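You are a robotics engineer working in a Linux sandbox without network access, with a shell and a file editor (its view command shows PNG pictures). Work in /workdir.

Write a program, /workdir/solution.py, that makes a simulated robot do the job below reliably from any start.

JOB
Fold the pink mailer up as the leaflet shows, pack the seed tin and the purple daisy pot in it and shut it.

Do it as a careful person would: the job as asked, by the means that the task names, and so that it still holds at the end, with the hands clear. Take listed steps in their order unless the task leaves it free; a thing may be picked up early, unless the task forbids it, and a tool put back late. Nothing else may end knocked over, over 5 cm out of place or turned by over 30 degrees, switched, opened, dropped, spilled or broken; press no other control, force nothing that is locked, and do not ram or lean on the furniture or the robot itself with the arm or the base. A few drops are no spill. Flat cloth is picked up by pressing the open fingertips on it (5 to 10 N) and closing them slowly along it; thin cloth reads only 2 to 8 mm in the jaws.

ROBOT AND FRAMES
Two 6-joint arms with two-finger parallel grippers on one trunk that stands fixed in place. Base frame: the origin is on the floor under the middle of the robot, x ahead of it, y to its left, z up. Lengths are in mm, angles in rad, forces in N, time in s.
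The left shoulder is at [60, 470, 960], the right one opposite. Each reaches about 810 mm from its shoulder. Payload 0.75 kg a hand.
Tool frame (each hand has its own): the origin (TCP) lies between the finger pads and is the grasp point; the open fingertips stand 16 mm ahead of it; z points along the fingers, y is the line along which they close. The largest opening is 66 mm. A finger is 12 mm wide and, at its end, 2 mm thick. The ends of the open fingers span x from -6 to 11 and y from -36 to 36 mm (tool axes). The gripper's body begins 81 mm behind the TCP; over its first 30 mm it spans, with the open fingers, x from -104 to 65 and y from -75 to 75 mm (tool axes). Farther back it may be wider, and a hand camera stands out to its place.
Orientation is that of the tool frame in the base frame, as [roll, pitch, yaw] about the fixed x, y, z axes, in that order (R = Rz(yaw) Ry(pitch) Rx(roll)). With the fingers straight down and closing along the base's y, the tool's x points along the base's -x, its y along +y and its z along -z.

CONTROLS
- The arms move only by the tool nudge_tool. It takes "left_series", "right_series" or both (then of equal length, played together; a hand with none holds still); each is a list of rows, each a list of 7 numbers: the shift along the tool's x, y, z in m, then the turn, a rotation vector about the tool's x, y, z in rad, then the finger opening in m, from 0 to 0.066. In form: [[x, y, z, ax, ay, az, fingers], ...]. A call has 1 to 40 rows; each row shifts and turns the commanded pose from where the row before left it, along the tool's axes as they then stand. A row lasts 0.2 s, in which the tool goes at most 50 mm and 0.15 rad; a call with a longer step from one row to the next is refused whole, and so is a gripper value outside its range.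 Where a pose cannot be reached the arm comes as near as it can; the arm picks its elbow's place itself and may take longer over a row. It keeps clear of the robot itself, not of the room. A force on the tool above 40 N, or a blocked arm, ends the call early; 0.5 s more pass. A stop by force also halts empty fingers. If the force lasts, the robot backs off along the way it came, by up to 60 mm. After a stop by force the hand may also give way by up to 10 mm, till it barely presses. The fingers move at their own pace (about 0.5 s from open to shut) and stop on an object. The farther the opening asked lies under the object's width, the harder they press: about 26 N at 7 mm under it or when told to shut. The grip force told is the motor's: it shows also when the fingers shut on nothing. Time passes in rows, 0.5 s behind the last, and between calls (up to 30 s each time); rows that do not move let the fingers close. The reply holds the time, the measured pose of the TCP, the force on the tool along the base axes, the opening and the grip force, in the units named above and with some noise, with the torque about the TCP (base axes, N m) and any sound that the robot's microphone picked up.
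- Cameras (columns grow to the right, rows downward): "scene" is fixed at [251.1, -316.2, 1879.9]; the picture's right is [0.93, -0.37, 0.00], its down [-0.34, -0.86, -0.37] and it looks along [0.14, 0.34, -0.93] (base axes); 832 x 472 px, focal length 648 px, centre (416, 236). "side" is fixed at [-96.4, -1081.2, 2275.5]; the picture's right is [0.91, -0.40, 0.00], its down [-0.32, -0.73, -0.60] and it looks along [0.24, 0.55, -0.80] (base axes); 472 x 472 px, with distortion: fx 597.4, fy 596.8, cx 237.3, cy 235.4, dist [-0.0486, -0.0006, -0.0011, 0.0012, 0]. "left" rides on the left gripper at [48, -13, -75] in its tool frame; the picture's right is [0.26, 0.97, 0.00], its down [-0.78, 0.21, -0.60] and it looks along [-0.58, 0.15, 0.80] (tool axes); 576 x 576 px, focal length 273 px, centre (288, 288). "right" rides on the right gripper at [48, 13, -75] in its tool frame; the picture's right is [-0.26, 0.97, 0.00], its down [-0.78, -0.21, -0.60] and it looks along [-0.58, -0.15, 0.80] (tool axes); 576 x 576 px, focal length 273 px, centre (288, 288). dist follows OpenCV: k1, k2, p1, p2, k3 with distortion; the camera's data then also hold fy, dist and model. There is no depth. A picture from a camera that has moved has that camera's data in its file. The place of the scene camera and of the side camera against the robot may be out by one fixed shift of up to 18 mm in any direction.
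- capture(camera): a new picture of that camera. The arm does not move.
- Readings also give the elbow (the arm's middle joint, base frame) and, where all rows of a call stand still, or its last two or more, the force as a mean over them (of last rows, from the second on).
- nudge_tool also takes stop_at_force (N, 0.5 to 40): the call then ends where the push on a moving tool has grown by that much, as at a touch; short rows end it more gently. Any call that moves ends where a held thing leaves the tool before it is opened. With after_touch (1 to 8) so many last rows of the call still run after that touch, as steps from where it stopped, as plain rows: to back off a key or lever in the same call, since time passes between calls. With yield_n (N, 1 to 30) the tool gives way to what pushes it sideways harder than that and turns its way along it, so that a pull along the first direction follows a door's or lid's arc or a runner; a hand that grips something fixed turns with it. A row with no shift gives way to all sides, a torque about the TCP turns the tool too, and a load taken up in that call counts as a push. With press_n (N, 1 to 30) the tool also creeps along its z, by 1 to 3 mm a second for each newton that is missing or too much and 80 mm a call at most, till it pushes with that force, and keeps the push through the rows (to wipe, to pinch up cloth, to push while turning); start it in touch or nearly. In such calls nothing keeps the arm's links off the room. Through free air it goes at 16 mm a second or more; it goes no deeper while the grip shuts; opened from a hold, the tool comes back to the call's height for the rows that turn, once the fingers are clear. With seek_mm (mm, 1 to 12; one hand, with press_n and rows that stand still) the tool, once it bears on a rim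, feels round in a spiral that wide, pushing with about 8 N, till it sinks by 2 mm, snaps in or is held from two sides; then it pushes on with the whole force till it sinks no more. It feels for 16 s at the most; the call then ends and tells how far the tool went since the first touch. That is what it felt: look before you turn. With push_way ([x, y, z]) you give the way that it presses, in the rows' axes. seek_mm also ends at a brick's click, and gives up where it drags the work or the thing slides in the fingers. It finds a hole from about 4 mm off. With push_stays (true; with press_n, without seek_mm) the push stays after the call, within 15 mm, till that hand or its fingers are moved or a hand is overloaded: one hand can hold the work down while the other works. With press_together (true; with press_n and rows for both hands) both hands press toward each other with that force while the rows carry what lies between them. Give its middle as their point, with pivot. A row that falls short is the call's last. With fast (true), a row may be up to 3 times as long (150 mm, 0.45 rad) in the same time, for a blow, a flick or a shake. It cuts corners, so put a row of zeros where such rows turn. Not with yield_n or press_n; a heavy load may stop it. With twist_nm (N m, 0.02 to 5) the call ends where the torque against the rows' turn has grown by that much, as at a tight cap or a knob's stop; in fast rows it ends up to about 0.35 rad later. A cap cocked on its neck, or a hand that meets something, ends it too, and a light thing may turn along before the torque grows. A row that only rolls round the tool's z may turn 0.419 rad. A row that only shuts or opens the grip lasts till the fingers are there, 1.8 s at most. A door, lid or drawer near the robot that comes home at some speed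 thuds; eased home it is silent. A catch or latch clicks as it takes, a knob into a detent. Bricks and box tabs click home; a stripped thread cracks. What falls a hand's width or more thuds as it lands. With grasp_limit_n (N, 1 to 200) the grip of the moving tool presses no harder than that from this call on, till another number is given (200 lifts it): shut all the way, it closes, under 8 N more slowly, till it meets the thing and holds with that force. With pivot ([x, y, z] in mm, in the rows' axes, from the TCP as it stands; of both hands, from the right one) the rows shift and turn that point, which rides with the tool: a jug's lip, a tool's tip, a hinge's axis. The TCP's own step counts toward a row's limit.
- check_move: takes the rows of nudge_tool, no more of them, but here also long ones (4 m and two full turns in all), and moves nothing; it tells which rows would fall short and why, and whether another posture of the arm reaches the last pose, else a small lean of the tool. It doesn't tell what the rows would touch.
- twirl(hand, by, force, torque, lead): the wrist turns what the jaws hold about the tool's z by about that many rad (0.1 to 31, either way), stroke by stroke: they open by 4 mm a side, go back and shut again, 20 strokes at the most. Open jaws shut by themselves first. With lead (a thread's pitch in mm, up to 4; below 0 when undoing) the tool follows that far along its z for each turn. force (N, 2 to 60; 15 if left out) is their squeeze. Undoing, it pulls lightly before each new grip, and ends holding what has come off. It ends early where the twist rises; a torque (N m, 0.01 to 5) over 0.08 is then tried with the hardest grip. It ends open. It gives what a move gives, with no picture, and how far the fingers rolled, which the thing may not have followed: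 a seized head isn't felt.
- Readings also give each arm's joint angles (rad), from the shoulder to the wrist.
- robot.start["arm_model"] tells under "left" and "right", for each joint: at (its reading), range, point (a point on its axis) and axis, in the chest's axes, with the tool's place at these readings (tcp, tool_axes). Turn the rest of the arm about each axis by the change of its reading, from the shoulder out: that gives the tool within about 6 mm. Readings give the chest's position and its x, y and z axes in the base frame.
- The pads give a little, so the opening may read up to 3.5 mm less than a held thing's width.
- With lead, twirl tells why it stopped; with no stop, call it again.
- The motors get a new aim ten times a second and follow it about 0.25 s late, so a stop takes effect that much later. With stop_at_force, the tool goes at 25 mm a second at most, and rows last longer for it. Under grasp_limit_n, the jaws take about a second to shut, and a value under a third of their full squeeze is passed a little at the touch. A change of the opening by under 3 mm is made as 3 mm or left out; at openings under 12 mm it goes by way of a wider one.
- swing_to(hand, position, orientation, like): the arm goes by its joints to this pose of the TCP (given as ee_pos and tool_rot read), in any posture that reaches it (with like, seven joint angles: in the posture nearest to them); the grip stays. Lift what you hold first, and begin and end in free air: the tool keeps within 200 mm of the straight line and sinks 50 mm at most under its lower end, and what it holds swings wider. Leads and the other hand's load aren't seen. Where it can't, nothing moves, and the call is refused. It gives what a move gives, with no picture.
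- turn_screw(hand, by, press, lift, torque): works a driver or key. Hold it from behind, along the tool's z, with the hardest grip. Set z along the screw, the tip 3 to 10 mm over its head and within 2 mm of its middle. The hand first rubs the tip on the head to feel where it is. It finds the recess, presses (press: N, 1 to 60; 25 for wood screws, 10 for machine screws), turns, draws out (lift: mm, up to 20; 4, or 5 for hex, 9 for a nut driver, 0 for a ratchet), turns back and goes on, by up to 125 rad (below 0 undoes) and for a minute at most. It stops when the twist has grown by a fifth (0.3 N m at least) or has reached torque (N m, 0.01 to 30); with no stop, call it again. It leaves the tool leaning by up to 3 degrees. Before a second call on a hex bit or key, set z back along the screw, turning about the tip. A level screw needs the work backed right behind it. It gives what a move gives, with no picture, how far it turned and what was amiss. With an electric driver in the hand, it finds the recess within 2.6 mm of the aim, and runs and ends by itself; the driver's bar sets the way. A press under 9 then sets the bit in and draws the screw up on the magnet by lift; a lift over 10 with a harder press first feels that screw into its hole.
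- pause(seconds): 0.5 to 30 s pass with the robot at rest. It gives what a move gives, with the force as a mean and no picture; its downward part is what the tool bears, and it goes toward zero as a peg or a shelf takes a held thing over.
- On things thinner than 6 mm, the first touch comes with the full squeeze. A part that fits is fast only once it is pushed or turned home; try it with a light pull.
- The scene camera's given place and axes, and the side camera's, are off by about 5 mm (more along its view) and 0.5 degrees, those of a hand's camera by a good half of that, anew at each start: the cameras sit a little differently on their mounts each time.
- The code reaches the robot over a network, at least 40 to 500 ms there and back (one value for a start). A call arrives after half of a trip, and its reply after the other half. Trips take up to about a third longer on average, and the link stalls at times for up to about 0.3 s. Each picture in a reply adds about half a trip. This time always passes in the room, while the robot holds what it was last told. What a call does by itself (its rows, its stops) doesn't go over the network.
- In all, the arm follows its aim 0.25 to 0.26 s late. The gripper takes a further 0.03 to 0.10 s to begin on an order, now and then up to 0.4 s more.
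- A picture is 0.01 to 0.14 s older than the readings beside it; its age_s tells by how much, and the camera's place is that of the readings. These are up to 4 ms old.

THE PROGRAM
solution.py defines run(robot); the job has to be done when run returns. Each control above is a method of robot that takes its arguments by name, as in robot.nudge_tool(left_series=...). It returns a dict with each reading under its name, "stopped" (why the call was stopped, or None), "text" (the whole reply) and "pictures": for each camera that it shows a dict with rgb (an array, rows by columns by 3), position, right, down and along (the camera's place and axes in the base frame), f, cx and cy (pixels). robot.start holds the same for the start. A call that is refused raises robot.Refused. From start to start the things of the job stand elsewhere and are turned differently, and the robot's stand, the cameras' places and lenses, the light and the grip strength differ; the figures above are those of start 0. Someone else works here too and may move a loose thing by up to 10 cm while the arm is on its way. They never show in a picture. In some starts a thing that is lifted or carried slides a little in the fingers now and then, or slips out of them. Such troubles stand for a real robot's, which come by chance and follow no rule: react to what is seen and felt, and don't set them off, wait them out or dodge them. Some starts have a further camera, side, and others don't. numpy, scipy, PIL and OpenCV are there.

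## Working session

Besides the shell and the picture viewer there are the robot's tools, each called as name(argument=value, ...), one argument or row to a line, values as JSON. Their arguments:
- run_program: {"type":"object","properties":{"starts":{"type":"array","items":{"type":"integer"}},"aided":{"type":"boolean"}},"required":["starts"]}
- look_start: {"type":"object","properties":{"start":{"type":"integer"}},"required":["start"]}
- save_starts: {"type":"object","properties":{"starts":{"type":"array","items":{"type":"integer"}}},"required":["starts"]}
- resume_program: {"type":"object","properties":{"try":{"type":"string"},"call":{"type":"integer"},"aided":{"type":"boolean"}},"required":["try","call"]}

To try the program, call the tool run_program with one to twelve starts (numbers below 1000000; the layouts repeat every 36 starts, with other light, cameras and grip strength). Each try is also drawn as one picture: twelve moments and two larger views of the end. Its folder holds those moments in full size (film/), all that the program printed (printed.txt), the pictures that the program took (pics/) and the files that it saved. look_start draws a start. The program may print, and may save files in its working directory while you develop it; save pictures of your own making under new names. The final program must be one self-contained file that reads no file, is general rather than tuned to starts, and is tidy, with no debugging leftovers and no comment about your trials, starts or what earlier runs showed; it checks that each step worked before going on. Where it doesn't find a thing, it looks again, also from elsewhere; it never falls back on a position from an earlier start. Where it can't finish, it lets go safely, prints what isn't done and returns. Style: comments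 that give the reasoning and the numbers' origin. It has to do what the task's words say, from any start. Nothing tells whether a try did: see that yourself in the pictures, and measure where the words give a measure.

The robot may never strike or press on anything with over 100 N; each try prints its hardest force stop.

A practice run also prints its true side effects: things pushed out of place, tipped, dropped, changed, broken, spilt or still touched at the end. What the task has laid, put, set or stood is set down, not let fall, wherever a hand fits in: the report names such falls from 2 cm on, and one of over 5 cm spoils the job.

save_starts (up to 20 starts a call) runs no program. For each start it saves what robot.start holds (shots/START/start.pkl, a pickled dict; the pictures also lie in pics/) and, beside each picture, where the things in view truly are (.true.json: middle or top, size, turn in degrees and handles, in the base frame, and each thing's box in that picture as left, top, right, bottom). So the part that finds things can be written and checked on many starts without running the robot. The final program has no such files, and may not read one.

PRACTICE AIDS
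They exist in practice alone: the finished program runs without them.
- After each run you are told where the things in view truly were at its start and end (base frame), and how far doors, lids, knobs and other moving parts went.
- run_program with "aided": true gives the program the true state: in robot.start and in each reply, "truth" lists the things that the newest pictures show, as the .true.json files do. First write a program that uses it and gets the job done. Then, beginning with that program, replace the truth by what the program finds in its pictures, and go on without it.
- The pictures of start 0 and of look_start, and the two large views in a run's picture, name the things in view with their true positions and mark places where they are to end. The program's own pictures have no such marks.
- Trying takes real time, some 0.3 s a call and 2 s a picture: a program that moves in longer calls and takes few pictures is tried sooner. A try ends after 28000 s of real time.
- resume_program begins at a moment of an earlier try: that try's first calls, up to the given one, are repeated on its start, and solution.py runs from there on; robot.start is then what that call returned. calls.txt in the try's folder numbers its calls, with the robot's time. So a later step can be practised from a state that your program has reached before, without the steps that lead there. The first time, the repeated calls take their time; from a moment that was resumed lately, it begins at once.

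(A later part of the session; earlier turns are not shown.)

```bash
cd /workdir; wc -l src/*; cat src/1_kin.py src/2_model.py
```

```text
  132 src/1_kin.py
   65 src/2_model.py
  362 src/3_arm.py
  301 src/4_see.py
  755 src/5_job.py
    2 src/all.sh
  155 src/dev.py
   67 src/fake.py
    4 src/mk.sh
 1843 total
import re

import cv2
import numpy as np
from scipy.optimize import least_squares
from scipy.spatial.distance import cdist
from scipy.spatial.transform import Rotation

LEFT, RIGHT = 'left', 'right'
SIDE = {LEFT: 1, RIGHT: -1}
OTHER = {LEFT: RIGHT, RIGHT: LEFT}
TABLE = 740.0
UP = np.array([0, 0, 1.0])


def vec(*v):
    return np.array(v, float)


def unit(v):
    return np.asarray(v, float) / np.linalg.norm(v)


def turn(v):
    """Rotation matrix of a rotation vector."""
    return cv2.Rodrigues(np.asarray(v, float))[0]


def turn_of(R):
    return Rotation.from_matrix(R).as_rotvec()


def yawed(a):
    return turn((0, 0, a))


def pointing(azimuth, dip, roll=0.0):
    """Tool axes for fingers that point along a compass direction, `dip` degrees
    below level. At roll 0 the jaws close level and the hand camera is underneath."""
    return yawed(np.radians(azimuth)) @ turn((0, np.radians(90 + dip), 0)) @ yawed(np.radians(roll))


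def axes_of(z, y):
    """Tool axes for fingers that point along z and close as nearly as can be along y."""
    z = unit(z)
    y = unit(y - z * (y @ z))
    return np.column_stack([np.cross(y, z), y, z])


def cos(degrees):
    return np.cos(np.radians(degrees))


def sin(degrees):
    return np.sin(np.radians(degrees))


def sided(hand, u, v, z):
    """A point given for the left hand, mirrored if the hand is the right one."""
    return vec(u, v * SIDE[hand], z)


def sided_axes(hand, azimuth, dip, roll=0.0):
    return pointing(azimuth * SIDE[hand], dip, roll * SIDE[hand])


UPPER_ARM, FOREARM, HAND = vec(60, 0, 300), 300.0, 200.0
JOINT_RANGE = np.array([[-3.054, 3.054], [-1.815, 1.221], [0.035, 3.106],
                        [-3.054, 3.054], [-1.832, 2.199], [-3.054, 3.054]])
WRIST_TO_TOOL = np.array([[0, 0, 1], [0, 1, 0], [-1, 0, 0.]])


def shoulder(hand):
    return vec(60, 470 * SIDE[hand], 960)


def chain(hand, q):
    """TCP, tool axes, and a point on and the direction of each joint's axis."""
    s = SIDE[hand]
    R1 = yawed(-s * q[0])
    R2 = R1 @ turn((0, q[1], 0))
    R3 = R2 @ turn((0, q[2] - np.pi / 2, 0))
    R4 = R3 @ turn((-s * q[3], 0, 0))
    R5 = R4 @ turn((0, q[4], 0))
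    R = R5 @ turn((-s * q[5], 0, 0)) @ WRIST_TO_TOOL
    base = shoulder(hand)
    elbow = base + R2 @ UPPER_ARM
    wrist = elbow + FOREARM * R3[:, 0]
    points = np.array([base, base, elbow, wrist, wrist, wrist])
    axes = np.array([-s * R1[:, 2], R2[:, 1], R3[:, 1], -s * R4[:, 0], R5[:, 1], -s * R[:, 2]])
    return wrist + HAND * R[:, 2], R, points, axes


def forward(hand, q):
    return chain(hand, q)[:2]


def reach_to(hand, wrist):
    """The first three joints for this place of the wrist; None if it is too far."""
    d = wrist - shoulder(hand)
    far, upper = np.linalg.norm(d), np.linalg.norm(UPPER_ARM)
    if far > upper + FOREARM - 0.01:
        return None
    bend = np.arctan2(UPPER_ARM[0], UPPER_ARM[2])
    return vec(-SIDE[hand] * np.arctan2(d[1], d[0]),
               np.pi / 2 - np.arctan2(d[2], np.hypot(d[0], d[1])) - bend
               - np.arccos((upper ** 2 + far ** 2 - FOREARM ** 2) / (2 * upper * far)),
               np.pi + bend - np.arccos((upper ** 2 + FOREARM ** 2 - far ** 2) / (2 * upper * FOREARM)))


def postures(hand, p, R):
    """Both wrist postures that put the TCP at this pose; none if it is too far."""
    s, q = SIDE[hand], reach_to(hand, p - HAND * R[:, 2])
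    if q is None:
        return []
    M = (yawed(-s * q[0]) @ turn((0, q[1] + q[2] - np.pi / 2, 0))).T @ R @ WRIST_TO_TOOL.T
    a, b, c = np.arctan2(M[1, 0], -M[2, 0]), np.arccos(np.clip(M[0, 0], -1, 1)), np.arctan2(M[0, 1], M[0, 2])
    return [vec(*q, wrap(-s * (a + k)), b * sign, wrap(-s * (c + k))) for k, sign in ((0, 1), (np.pi, -1))]


def wrap(a):
    return (a + np.pi) % (2 * np.pi) - np.pi


def nearest_posture(hand, p, R, near):
    """The posture for this pose that the arm comes to from `near` without a jump."""
    options = [near + wrap(q - near) for q in postures(hand, p, R)]
    return min(options, key=lambda q: abs(q - near).sum()) if options else None


def in_range(q, margin=0.0):
    return bool((q > JOINT_RANGE[:, 0] + margin).all() and (q < JOINT_RANGE[:, 1] - margin).all())


# ---------------------------------------------------------------- the mailer

CARD = 2.8


def mirrored(half):
    return half + [(u, -v) for u, v in half[::-1]]


def die_line():
    """Each panel of the flat blank: its parent, a point on its crease, the axis it folds
    up about and its outline. The mailer's frame has its origin on the table under the
    middle of the floor, u toward the lid, v to the left and z up."""
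    panels = {
        'floor': (None, None, None, mirrored([(-54, 83.4), (54, 83.4)])),
        'front': ('floor', (-54, 0), (0, 1), mirrored([(-108.2, 0.1), (-111, 7), (-118.2, 10), (-118.2, 79.85), (-54, 79.85)])),
        'back': ('floor', (54, 0), (0, -1), mirrored([(54, 79.85), (119, 79.85)])),
        'lid': ('back', (119, 0), (0, -1), mirrored([(119, 72), (223.7, 72)])),
        'tuck': ('lid', (223.7, 0), (0, -1), mirrored([(223.7, 67.8), (261.4, 67.8), (271.4, 65.1), (279.2, 58.5), (283.1, 48.5)]))}
    ear = [(56.5, 79.85), (56.5, 124.5), (61, 130.2), (101.3, 130.2), (115.3, 105), (116.7, 79.85)]
    wing = [(121.5, 72), (123.4, 82.6), (126.8, 91.2), (134.7, 102.7), (146.8, 114.6), (165.9, 128.5), (197.8, 128.4), (217.8, 72)]
    for side, s in SIDE.items():
        for name, parent, outline in (
                ('outer', 'floor', [(-55.6, 83.4), (-55.6, 148.2), (55.6, 148.2), (55.6, 83.4)]),
                ('top', side + ' outer', [(-51.6, 148.2), (-51.5, 155.1), (51.5, 155.1), (51.6, 148.2)]),
                ('inner', side + ' top', [(-51.5, 155.1), (-48.5, 218.9), (48.5, 218.9), (51.5, 155.1)]),
                ('front ear', 'front', [(-u, v) for u, v in ear]), ('back ear', 'back', ear), ('wing', 'lid', wing)):
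            panels[f'{side} {name}'] = (parent, (0, s * outline[0][1]), (s, 0), [(u, s * v) for u, v in outline])
    return panels


PANELS = die_line()


def panel_poses(angles):
    """For each panel the turn and shift that take a flat point (u, v, height over the
    card's middle) to its place when the creases are folded by `angles` (degrees)."""
    poses = {'floor': (np.eye(3), vec(0, 0, CARD / 2))}
    for name, (parent, point, axis, _) in PANELS.items():
        if parent:
            R, t = poses[parent]
            Q, c = turn(np.radians(angles.get(name, 0)) * vec(*axis, 0)), vec(*point, 0)
            poses[name] = (R @ Q, R @ (c - Q @ c) + t)
    return poses


def on_panel(name, angles, u, v, height=0.0):
    R, t = panel_poses(angles)[name]
    return R @ vec(u, v, height) + t


def panel_grid(outline, step):
    """Points spread over a panel and along its rim."""
    corners = np.array(outline, np.float32)
    (u0, v0), (u1, v1) = corners.min(0), corners.max(0)
    points = [p for p in np.mgrid[u0:u1:step, v0:v1:step].reshape(2, -1).T
              if cv2.pointPolygonTest(corners, (float(p[0]), float(p[1])), True) > step / 3]
    for a, b in zip(corners, np.roll(corners, -1, 0)):
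        points += list(np.linspace(a, b, int(np.linalg.norm(b - a) / step) + 1, endpoint=False))
    return np.c_[np.array(points), np.zeros(len(points))]


COARSE = {name: panel_grid(panel[3], 22) for name, panel in PANELS.items()}
```

```bash
cd /workdir; cat src/3_arm.py
```

```text
# ---------------------------------------------------------------- moving the arms

# Points of the hand in tool axes. The fingertips end 16 mm ahead of the TCP and
# their middle is 2.5 mm off its x.
TIP = vec(2.5, 0, 15.5)
OPEN = 66.0
# Joint stiffness in N m/rad, from how far the command must lead to give a push.
STIFFNESS = vec(68, 330, 290, 30, 70, 20)
# The hand as balls (x, y, z, radius) in tool axes: fingers, rail, body and both cameras.
HAND_BALLS = np.array([(2, y, z, r) for s in (-1, 1) for y, z, r in ((34 * s, 10, 7), (40 * s, -12, 15), (44 * s, -45, 26), (56 * s, -82, 26))]
                      + [(2, 0, 10, 7), (2, 0, -15, 18), (0, 0, -50, 30), (0, 0, -110, 48), (0, 0, -180, 48),
                         (42, 0, -82, 26), (-62, 0, -108, 32), (-103, 0, -108, 32)], float)
PLATFORM = (175.0, 840.0)       # the robot's own platform lies behind this x and below this z
LEAFLET = 590.0                 # the leaflet stands beyond this x and leans away


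def arm_balls(hand, q):
    """Hand and forearm as balls in the base frame."""
    p, R, points, _ = chain(hand, q)
    return np.vstack([np.c_[HAND_BALLS[:, :3] @ R.T + p, HAND_BALLS[:, 3]],
                      np.c_[np.linspace(points[3], points[2], 6), np.full(6, 45)]])


class Trouble(Exception):
    """A step did not go as it should."""


def pad_tip(y, width=OPEN):
    """The inner edge of the fingertip on the tool's +y (1) or -y (-1) side."""
    return TIP + vec(0, y * width / 2, 0)


class Goal:
    """Where a point of the hand is to be. What is left out stays as it was."""

    def __init__(self, point=None, axes=None, tip=None, width=None, push=None):
        self.point, self.axes, self.tip, self.width, self.push = point, axes, tip, width, push


def joint_lag(hand, q):
    """Middle and half width (rad) of the band by which each joint trails its command:
    gravity droops the shoulder and elbow, and friction grows with their load."""
    p, R, points, axes = chain(hand, q)
    weights = (((points[1] + points[2]) / 2, 7.8, 1), ((points[2] + points[3]) / 2, 6.9, 2),
               (points[3] + 90 * R[:, 2], 9.8, 5))
    load = np.zeros(6)
    for place, newtons, last in weights:
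        arms = place - points[:last + 1]
        load[:last + 1] += newtons / 1000 * (arms[:, 0] * axes[:last + 1, 1] - arms[:, 1] * axes[:last + 1, 0])
    middle = -load * vec(0, 2.7, 2.0, 9, 9, 0)
    half = vec(2.4, 2.0, 2.0, 3.5, 4.0, 3.0) + abs(load) * vec(0, 1.7, 1.7, 0, 0, 0)
    return middle / 1000, half / 1000


class Arm:
    """One arm: what it reads, what it was told, and where it is meant to be."""

    def __init__(self, hand, reading):
        self.hand = hand
        self.offset = np.zeros(6)       # true joint angles less their readings
        self.trim = np.zeros((2, 6))    # lag beyond the model, going down and going up
        self.tip = TIP
        self.sure = False               # whether the commanded pose is known exactly
        self.read(reading)
        self.width = float(np.clip(self.opening, 0, OPEN))
        self.start_from(self.measured)

    def read(self, reading):
        h = self.hand
        p = np.array(reading[h + '_ee_pos'], float)
        R = Rotation.from_euler('xyz', reading[h + '_tool_rot']).as_matrix()
        q = np.delete(np.array(reading[h + '_joint angles'], float), 2)
        for _ in range(2):              # the pose reading is steadier than the joint readings
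            at, axes_now, points, axes = chain(h, q)
            J = np.hstack([np.cross(axes, at - points) / 200, axes])
            q = q + np.linalg.solve(J @ J.T + 1e-3 * np.eye(6), J @ np.r_[(p - at) / 200, turn_of(R @ axes_now.T)])
        self.measured, self.q = (p, R), q
        self.opening = reading[h + '_width']
        self.force = np.array(reading[h + '_contact_force'], float)

    def start_from(self, commanded):
        self.commanded = commanded
        self.q_told = nearest_posture(self.hand, *commanded, self.q)
        self.aim = self.q + self.offset
        self.way = np.zeros(6)
        self.push = np.zeros(3)

    def recalibrate(self, offset):
        self.aim, self.offset = self.aim + offset - self.offset, offset

    def pose(self):
        return forward(self.hand, self.q + self.offset)

    def command_for(self, q, width, push):
        """The pose to command so that the true joints come to q, pushing with this force."""
        self.way = np.clip(self.way + (q - self.aim) / 0.0007, -1, 1)
        middle, half = joint_lag(self.hand, q)
        p, R, points, axes = chain(self.hand, q)
        torque = np.cross(axes, p + R @ self.tip - points) @ push / 1000
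        up = (self.way + 1) / 2
        self.q_told = (q - self.offset + middle + half * self.way + torque / STIFFNESS
                       + up * self.trim[1] + (1 - up) * self.trim[0])
        if not in_range(self.q_told):
            raise Trouble(f'the {self.hand} arm cannot take that pose {q}')
        self.aim, self.width, self.push = q, width, push
        return (*forward(self.hand, self.q_told), width)

    def learn(self, q_before):
        """After a move through free air, a joint that moved shows its real lag."""
        middle, half = joint_lag(self.hand, self.q)
        for j in range(6):
            if abs(self.way[j]) == 1 and (self.q[j] - q_before[j]) * self.way[j] > 0.001:
                side = int(self.way[j] > 0)
                extra = self.q_told[j] - self.q[j] - middle[j] - half[j] * self.way[j]
                self.trim[side, j] += 0.6 * (np.clip(extra, -0.012, 0.012) - self.trim[side, j])


class Arms:
    """Moves both hands in the mailer's frame: origin under the middle of its floor,
    u toward the lid, v to the left, z up from the table."""

    def __init__(self, robot):
        self.robot = robot
        self.arm = {h: Arm(h, robot.start) for h in SIDE}
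        self.axes, self.origin = np.eye(3), vec(0, 0, TABLE)
        self.clicks = 0
        self.obstacles = lambda: np.zeros((0, 4))

    def take(self, reply):
        for arm in self.arm.values():
            arm.read(reply)
        self.clicks += reply['text'].count('click')
        return reply

    def reframe(self, origin, axes):
        self.origin, self.axes = origin, axes

    def to_base(self, p, R):
        return self.origin + self.axes @ p, self.axes @ R

    def from_base(self, p, R):
        return self.axes.T @ (p - self.origin), self.axes.T @ R

    def pose(self, hand):
        return self.from_base(*self.arm[hand].pose())

    def aim(self, hand):
        return self.from_base(*forward(hand, self.arm[hand].aim))

    def tip(self, hand):
        p, R = self.pose(hand)
        return p + R @ self.arm[hand].tip

    def aimed_tip(self, hand):
        p, R = self.aim(hand)
        return p + R @ self.arm[hand].tip

    def miss(self, hand):
        """How far the working point of the hand is from where it is meant to be."""
        return self.tip(hand) - self.aimed_tip(hand)

    def exerted(self, hand):
        """The force on the work: what was asked, and what the joints add by trailing their aim."""
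        arm = self.arm[hand]
        p, R, points, axes = chain(hand, arm.aim)
        rates = np.cross(axes, p + R @ arm.tip - points) @ self.axes
        return self.axes.T @ arm.push - np.linalg.solve(rates.T @ (rates / STIFFNESS[:, None]) / 1000, self.miss(hand))

    def gap(self, hand, tip, axes):
        """How far the hand would be from all obstacles with its fingertips at this pose."""
        p, R = self.to_base(tip - axes @ TIP, axes)
        things, X = self.obstacles(), HAND_BALLS[:, :3] @ R.T + p
        gaps = np.c_[cdist(X, things[:, :3]) - things[:, 3], np.maximum(X[:, 0] - PLATFORM[0], X[:, 2] - PLATFORM[1])]
        return (gaps - HAND_BALLS[:, 3:]).min()

    def clearance(self, hand):
        p, R = self.pose(hand)
        return min(self.gap(hand, p + R @ TIP, R), (p + R @ TIP)[2] - 20)

    def resync(self, hand):
        """Rows are steps from the commanded pose, which a stop resets to a pose that is only
        roughly known. Commanding the present pose outright makes it known again."""
        arm = self.arm[hand]
        if not arm.sure:
            p, R = arm.commanded
            try:
                self.take(self.robot.swing_to(hand=hand, position=p.tolist(), like=np.insert(arm.q, 2, 0).tolist(),
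                                              orientation=Rotation.from_matrix(R).as_euler('xyz').tolist()))
                arm.sure = True
            except self.robot.Refused:
                pass

    def stations(self, hand, goals):
        """TCP, axes, opening and push at the start and at each goal."""
        arm = self.arm[hand]
        out = [(*self.aim(hand), arm.width, self.axes.T @ arm.push)]
        for g in goals:
            p, R, width, push = out[-1]
            point = p + R @ (arm.tip if g.tip is None else g.tip) if g.point is None else vec(*g.point)
            arm.tip = arm.tip if g.tip is None else g.tip
            R = R if g.axes is None else g.axes
            out.append((point - R @ arm.tip, R, width if g.width is None else g.width,
                        push if g.push is None else vec(*g.push)))
        return out

    def move(self, goals, step=25.0, free=False, rest=0, **options):
        """Straight lines through the goals of one or both hands, `step` mm a row."""
        goals = {h: g if isinstance(g, list) else [g] for h, g in goals.items()}
        count = max(map(len, goals.values()))
        ways = {h: self.stations(h, g + [Goal()] * (count - len(g))) for h, g in goals.items()}
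        tracks = {h: [] for h in ways}
        for i in range(count):
            n = 1
            for way in ways.values():
                (p0, R0, _, f0), (p1, R1, _, f1) = way[i:i + 2]
                n = max(n, np.linalg.norm(p1 - p0) / step, np.linalg.norm(turn_of(R0.T @ R1)) / 0.1,
                        np.linalg.norm(f1 - f0) / 5)
            n = int(np.ceil(n - 1e-6))
            for h, way in ways.items():
                (p0, R0, w0, f0), (p1, R1, w1, f1) = way[i:i + 2]
                for t in np.arange(1, n + 1) / n:
                    near = tracks[h][-1][0] if tracks[h] else self.arm[h].aim
                    q = nearest_posture(h, *self.to_base(p0 + t * (p1 - p0), R0 @ turn(t * turn_of(R0.T @ R1))), near)
                    if q is None or not in_range(q - self.arm[h].offset, 0.015):
                        raise Trouble(f'the {h} arm cannot reach {p1} {q}')
                    tracks[h].append((q, w0 + t * (w1 - w0), self.axes @ (f0 + t * (f1 - f0))))
        return self.play(tracks, free, rest, **options)

    def posture_for(self, hand, goals):
        """Of the wrist's two postures for the first goal, the one from which all the goals
        are reached clear of the end stops; if both are, the nearer one."""
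        arm, tip = self.arm[hand], self.arm[hand].tip
        poses = [self.to_base(p, R) for p, R, _, _ in self.stations(hand, goals)[1:]]
        arm.tip = tip
        options = []
        for first in postures(hand, *poses[0]):
            q, room = first, 0.25
            for pose in poses:
                q = nearest_posture(hand, *pose, q)
                if q is None:
                    raise Trouble(f'the {hand} arm cannot reach {pose[0]}')
                room = min(room, (q - arm.offset - JOINT_RANGE[:, 0]).min(), (JOINT_RANGE[:, 1] - q + arm.offset).min())
            if room > 0.03:
                options.append((abs(first - arm.aim).sum() - 40 * room, first))
        if not options:
            raise Trouble(f'the {hand} arm cannot reach {poses[0][0]}')
        return min(options, key=lambda o: o[0])[1]

    def route(self, hand, end):
        """A clear way to these joint angles. The wrist goes in straight lines while its own
        joints turn evenly, which passes their straight posture without a whirl. Where the
        direct way is blocked, the wrist first draws back and comes in from a like place."""
        arm, s = self.arm[hand], SIDE[hand]
        other, things = arm_balls(OTHER[hand], self.arm[OTHER[hand]].aim), self.obstacles()

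        def gaps(q):
            balls = arm_balls(hand, q)
            X, radius = balls[:, :3], balls[:, 3]
            return vec((X[:, 2] - TABLE - radius).min(),
                       (np.maximum(X[:, 0] - PLATFORM[0], X[:, 2] - PLATFORM[1]) - radius).min(),
                       (LEAFLET + 0.2 * (X[:, 2] - TABLE) - X[:, 0] - radius).min(),
                       *[(cdist(X, o[:, :3]) - o[:, 3] - radius[:, None]).min() for o in (other, things)])

        wanted = np.minimum(vec(20, 10, 10, 25, 20), np.minimum(gaps(arm.aim), gaps(end)) - 2)

        def leg(a, b):
            count = int(max(np.linalg.norm(b[:3] - a[:3]) / 25, abs(b[3:] - a[3:]).max() / 0.13)) + 1
            track = []
            for k in range(1, count + 1):
                at = a + (b - a) * k / count
                q = reach_to(hand, at[:3])
                if q is None or not in_range(np.r_[q, at[3:]] - arm.offset, 0.02) or (gaps(np.r_[q, at[3:]]) < wanted).any():
                    return None
                track.append(np.r_[q, at[3:]])
            return track

        first, last = (np.r_[chain(hand, q)[2][3], q[3:]] for q in (arm.aim, end))
        detours = [vec(x, s * y, z, 0, 0, 0) for x, y, z in (
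            (0, 0, 0), (0, 0, 60), (0, 70, 30), (-60, 0, 60), (0, 0, 130), (-40, 90, 100), (-110, 30, 120),
            (0, 170, 60), (-40, 30, 220), (-90, 200, 180))]
        outs = [(first + d, leg(first, first + d)) for d in detours]
        ins = [(last + d, leg(last + d, last)) for d in detours]
        pairs = [(a, b) for a in outs for b in ins if a[1] and b[1]]
        for (a, out), (b, back) in sorted(pairs, key=lambda p: len(p[0][1]) + len(p[1][1]) + np.linalg.norm((p[0][0] - p[1][0])[:3]) / 25):
            across = leg(a, b)
            if across:
                return out + across + back
        raise Trouble(f'no clear way for the {hand} arm')

    def travel(self, hand, goal, then=()):
        """Through free air to a goal, arriving in a posture that suits the goals after it."""
        track = self.route(hand, self.posture_for(hand, [goal, *then]))
        width = self.stations(hand, [goal])[1][2]
        return self.play({hand: [(q, width, np.zeros(3)) for q in track]}, True)

    def play(self, tracks, free=False, rest=0, **options):
        """Sends the tracks as rows. A call also ends where a panel slips from between the jaws,
        or at a jolt on a hand that only holds still. Both are harmless: the arms then go on."""
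        before = {h: self.arm[h].q for h in tracks}
        todo = [{h: self.arm[h].command_for(*s) for h, s in zip(tracks, stations)} for stations in zip(*tracks.values())]
        todo += todo[-1:] * rest
        harmless, stops = ['left the tool', *[f'({h} hand)' for h in SIDE if h not in tracks]], 0
        while todo:
            series, done = self.rows_for(todo)
            reply = self.take(self.robot.nudge_tool(**series, **options))
            if not reply['stopped'] and 'approached as far' not in reply['text']:
                todo = todo[done[-1] + 1:]
            elif any(words in (reply['stopped'] or '') for words in harmless) and stops < 6:
                stops += 1 if 'left the tool' in reply['stopped'] else 3
                row = re.search(r'row (\d+)', reply['stopped'])
                held = {h: (*arm.commanded, arm.width) for h, arm in self.arm.items()}
                todo = [{**held, **stage} for stage in todo[done[int(row[1]) - 1 if row else -1]:]]
                for h, arm in self.arm.items():
                    arm.commanded, arm.sure = todo[0][h][:2], False
                    self.resync(h)
                    if not arm.sure:
                        arm.commanded = arm.measured
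            else:
                for arm in self.arm.values():
                    arm.start_from(arm.measured)
                    arm.sure = False
                raise Trouble(reply['stopped'] or 'an arm fell short of its pose')
        for h in tracks:
            arm = self.arm[h]
            if abs(arm.aim[3] - arm.offset[3] - arm.q[3]) > 0.6:
                # Passing its straight posture, the wrist has come out the other way round.
                arm.aim = nearest_posture(h, *forward(h, arm.aim), arm.q + arm.offset)
            elif free and arm.sure:
                arm.learn(before[h])
        return reply

    def rows_for(self, stages):
        """The rows of one call, and the stage that each belongs to. A call has at most 40
        rows, and none may shift the tool by over 50 mm or turn it by over 0.15 rad."""
        series, done = {h + '_series': [] for h in stages[0]}, []
        for i, stage in enumerate(stages):
            steps = {}
            for h, (p, R, width) in stage.items():
                p0, R0 = self.arm[h].commanded
                steps[h] = (R0.T @ (p - p0) / 1000, turn_of(R0.T @ R), float(width) / 1000)
            n = int(max(max(np.linalg.norm(d) / 0.048, np.linalg.norm(a) / 0.145) for d, a, _ in steps.values())) + 1
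            if len(done) + n > 40:
                break
            done += [i] * n
            for h, (d, a, width) in steps.items():
                series[h + '_series'] += [[*(d @ turn(a * k / n) / n).tolist(), *(a / n).tolist(), width] for k in range(n)]
                self.arm[h].commanded = stage[h][:2]
        return series, done

    def settle(self, *hands, within=0.8):
        """Takes out what is left of the lag; only for hands in free air."""
        for _ in range(3):
            off = [h for h in hands if np.linalg.norm(self.miss(h)) > within]
            if not off:
                break
            for h in off:
                arm = self.arm[h]
                error = arm.aim - arm.q - arm.offset
                arm.way = np.where(abs(error) > 0.0008, np.sign(error), arm.way)
            self.move({h: Goal() for h in off}, free=True)
```

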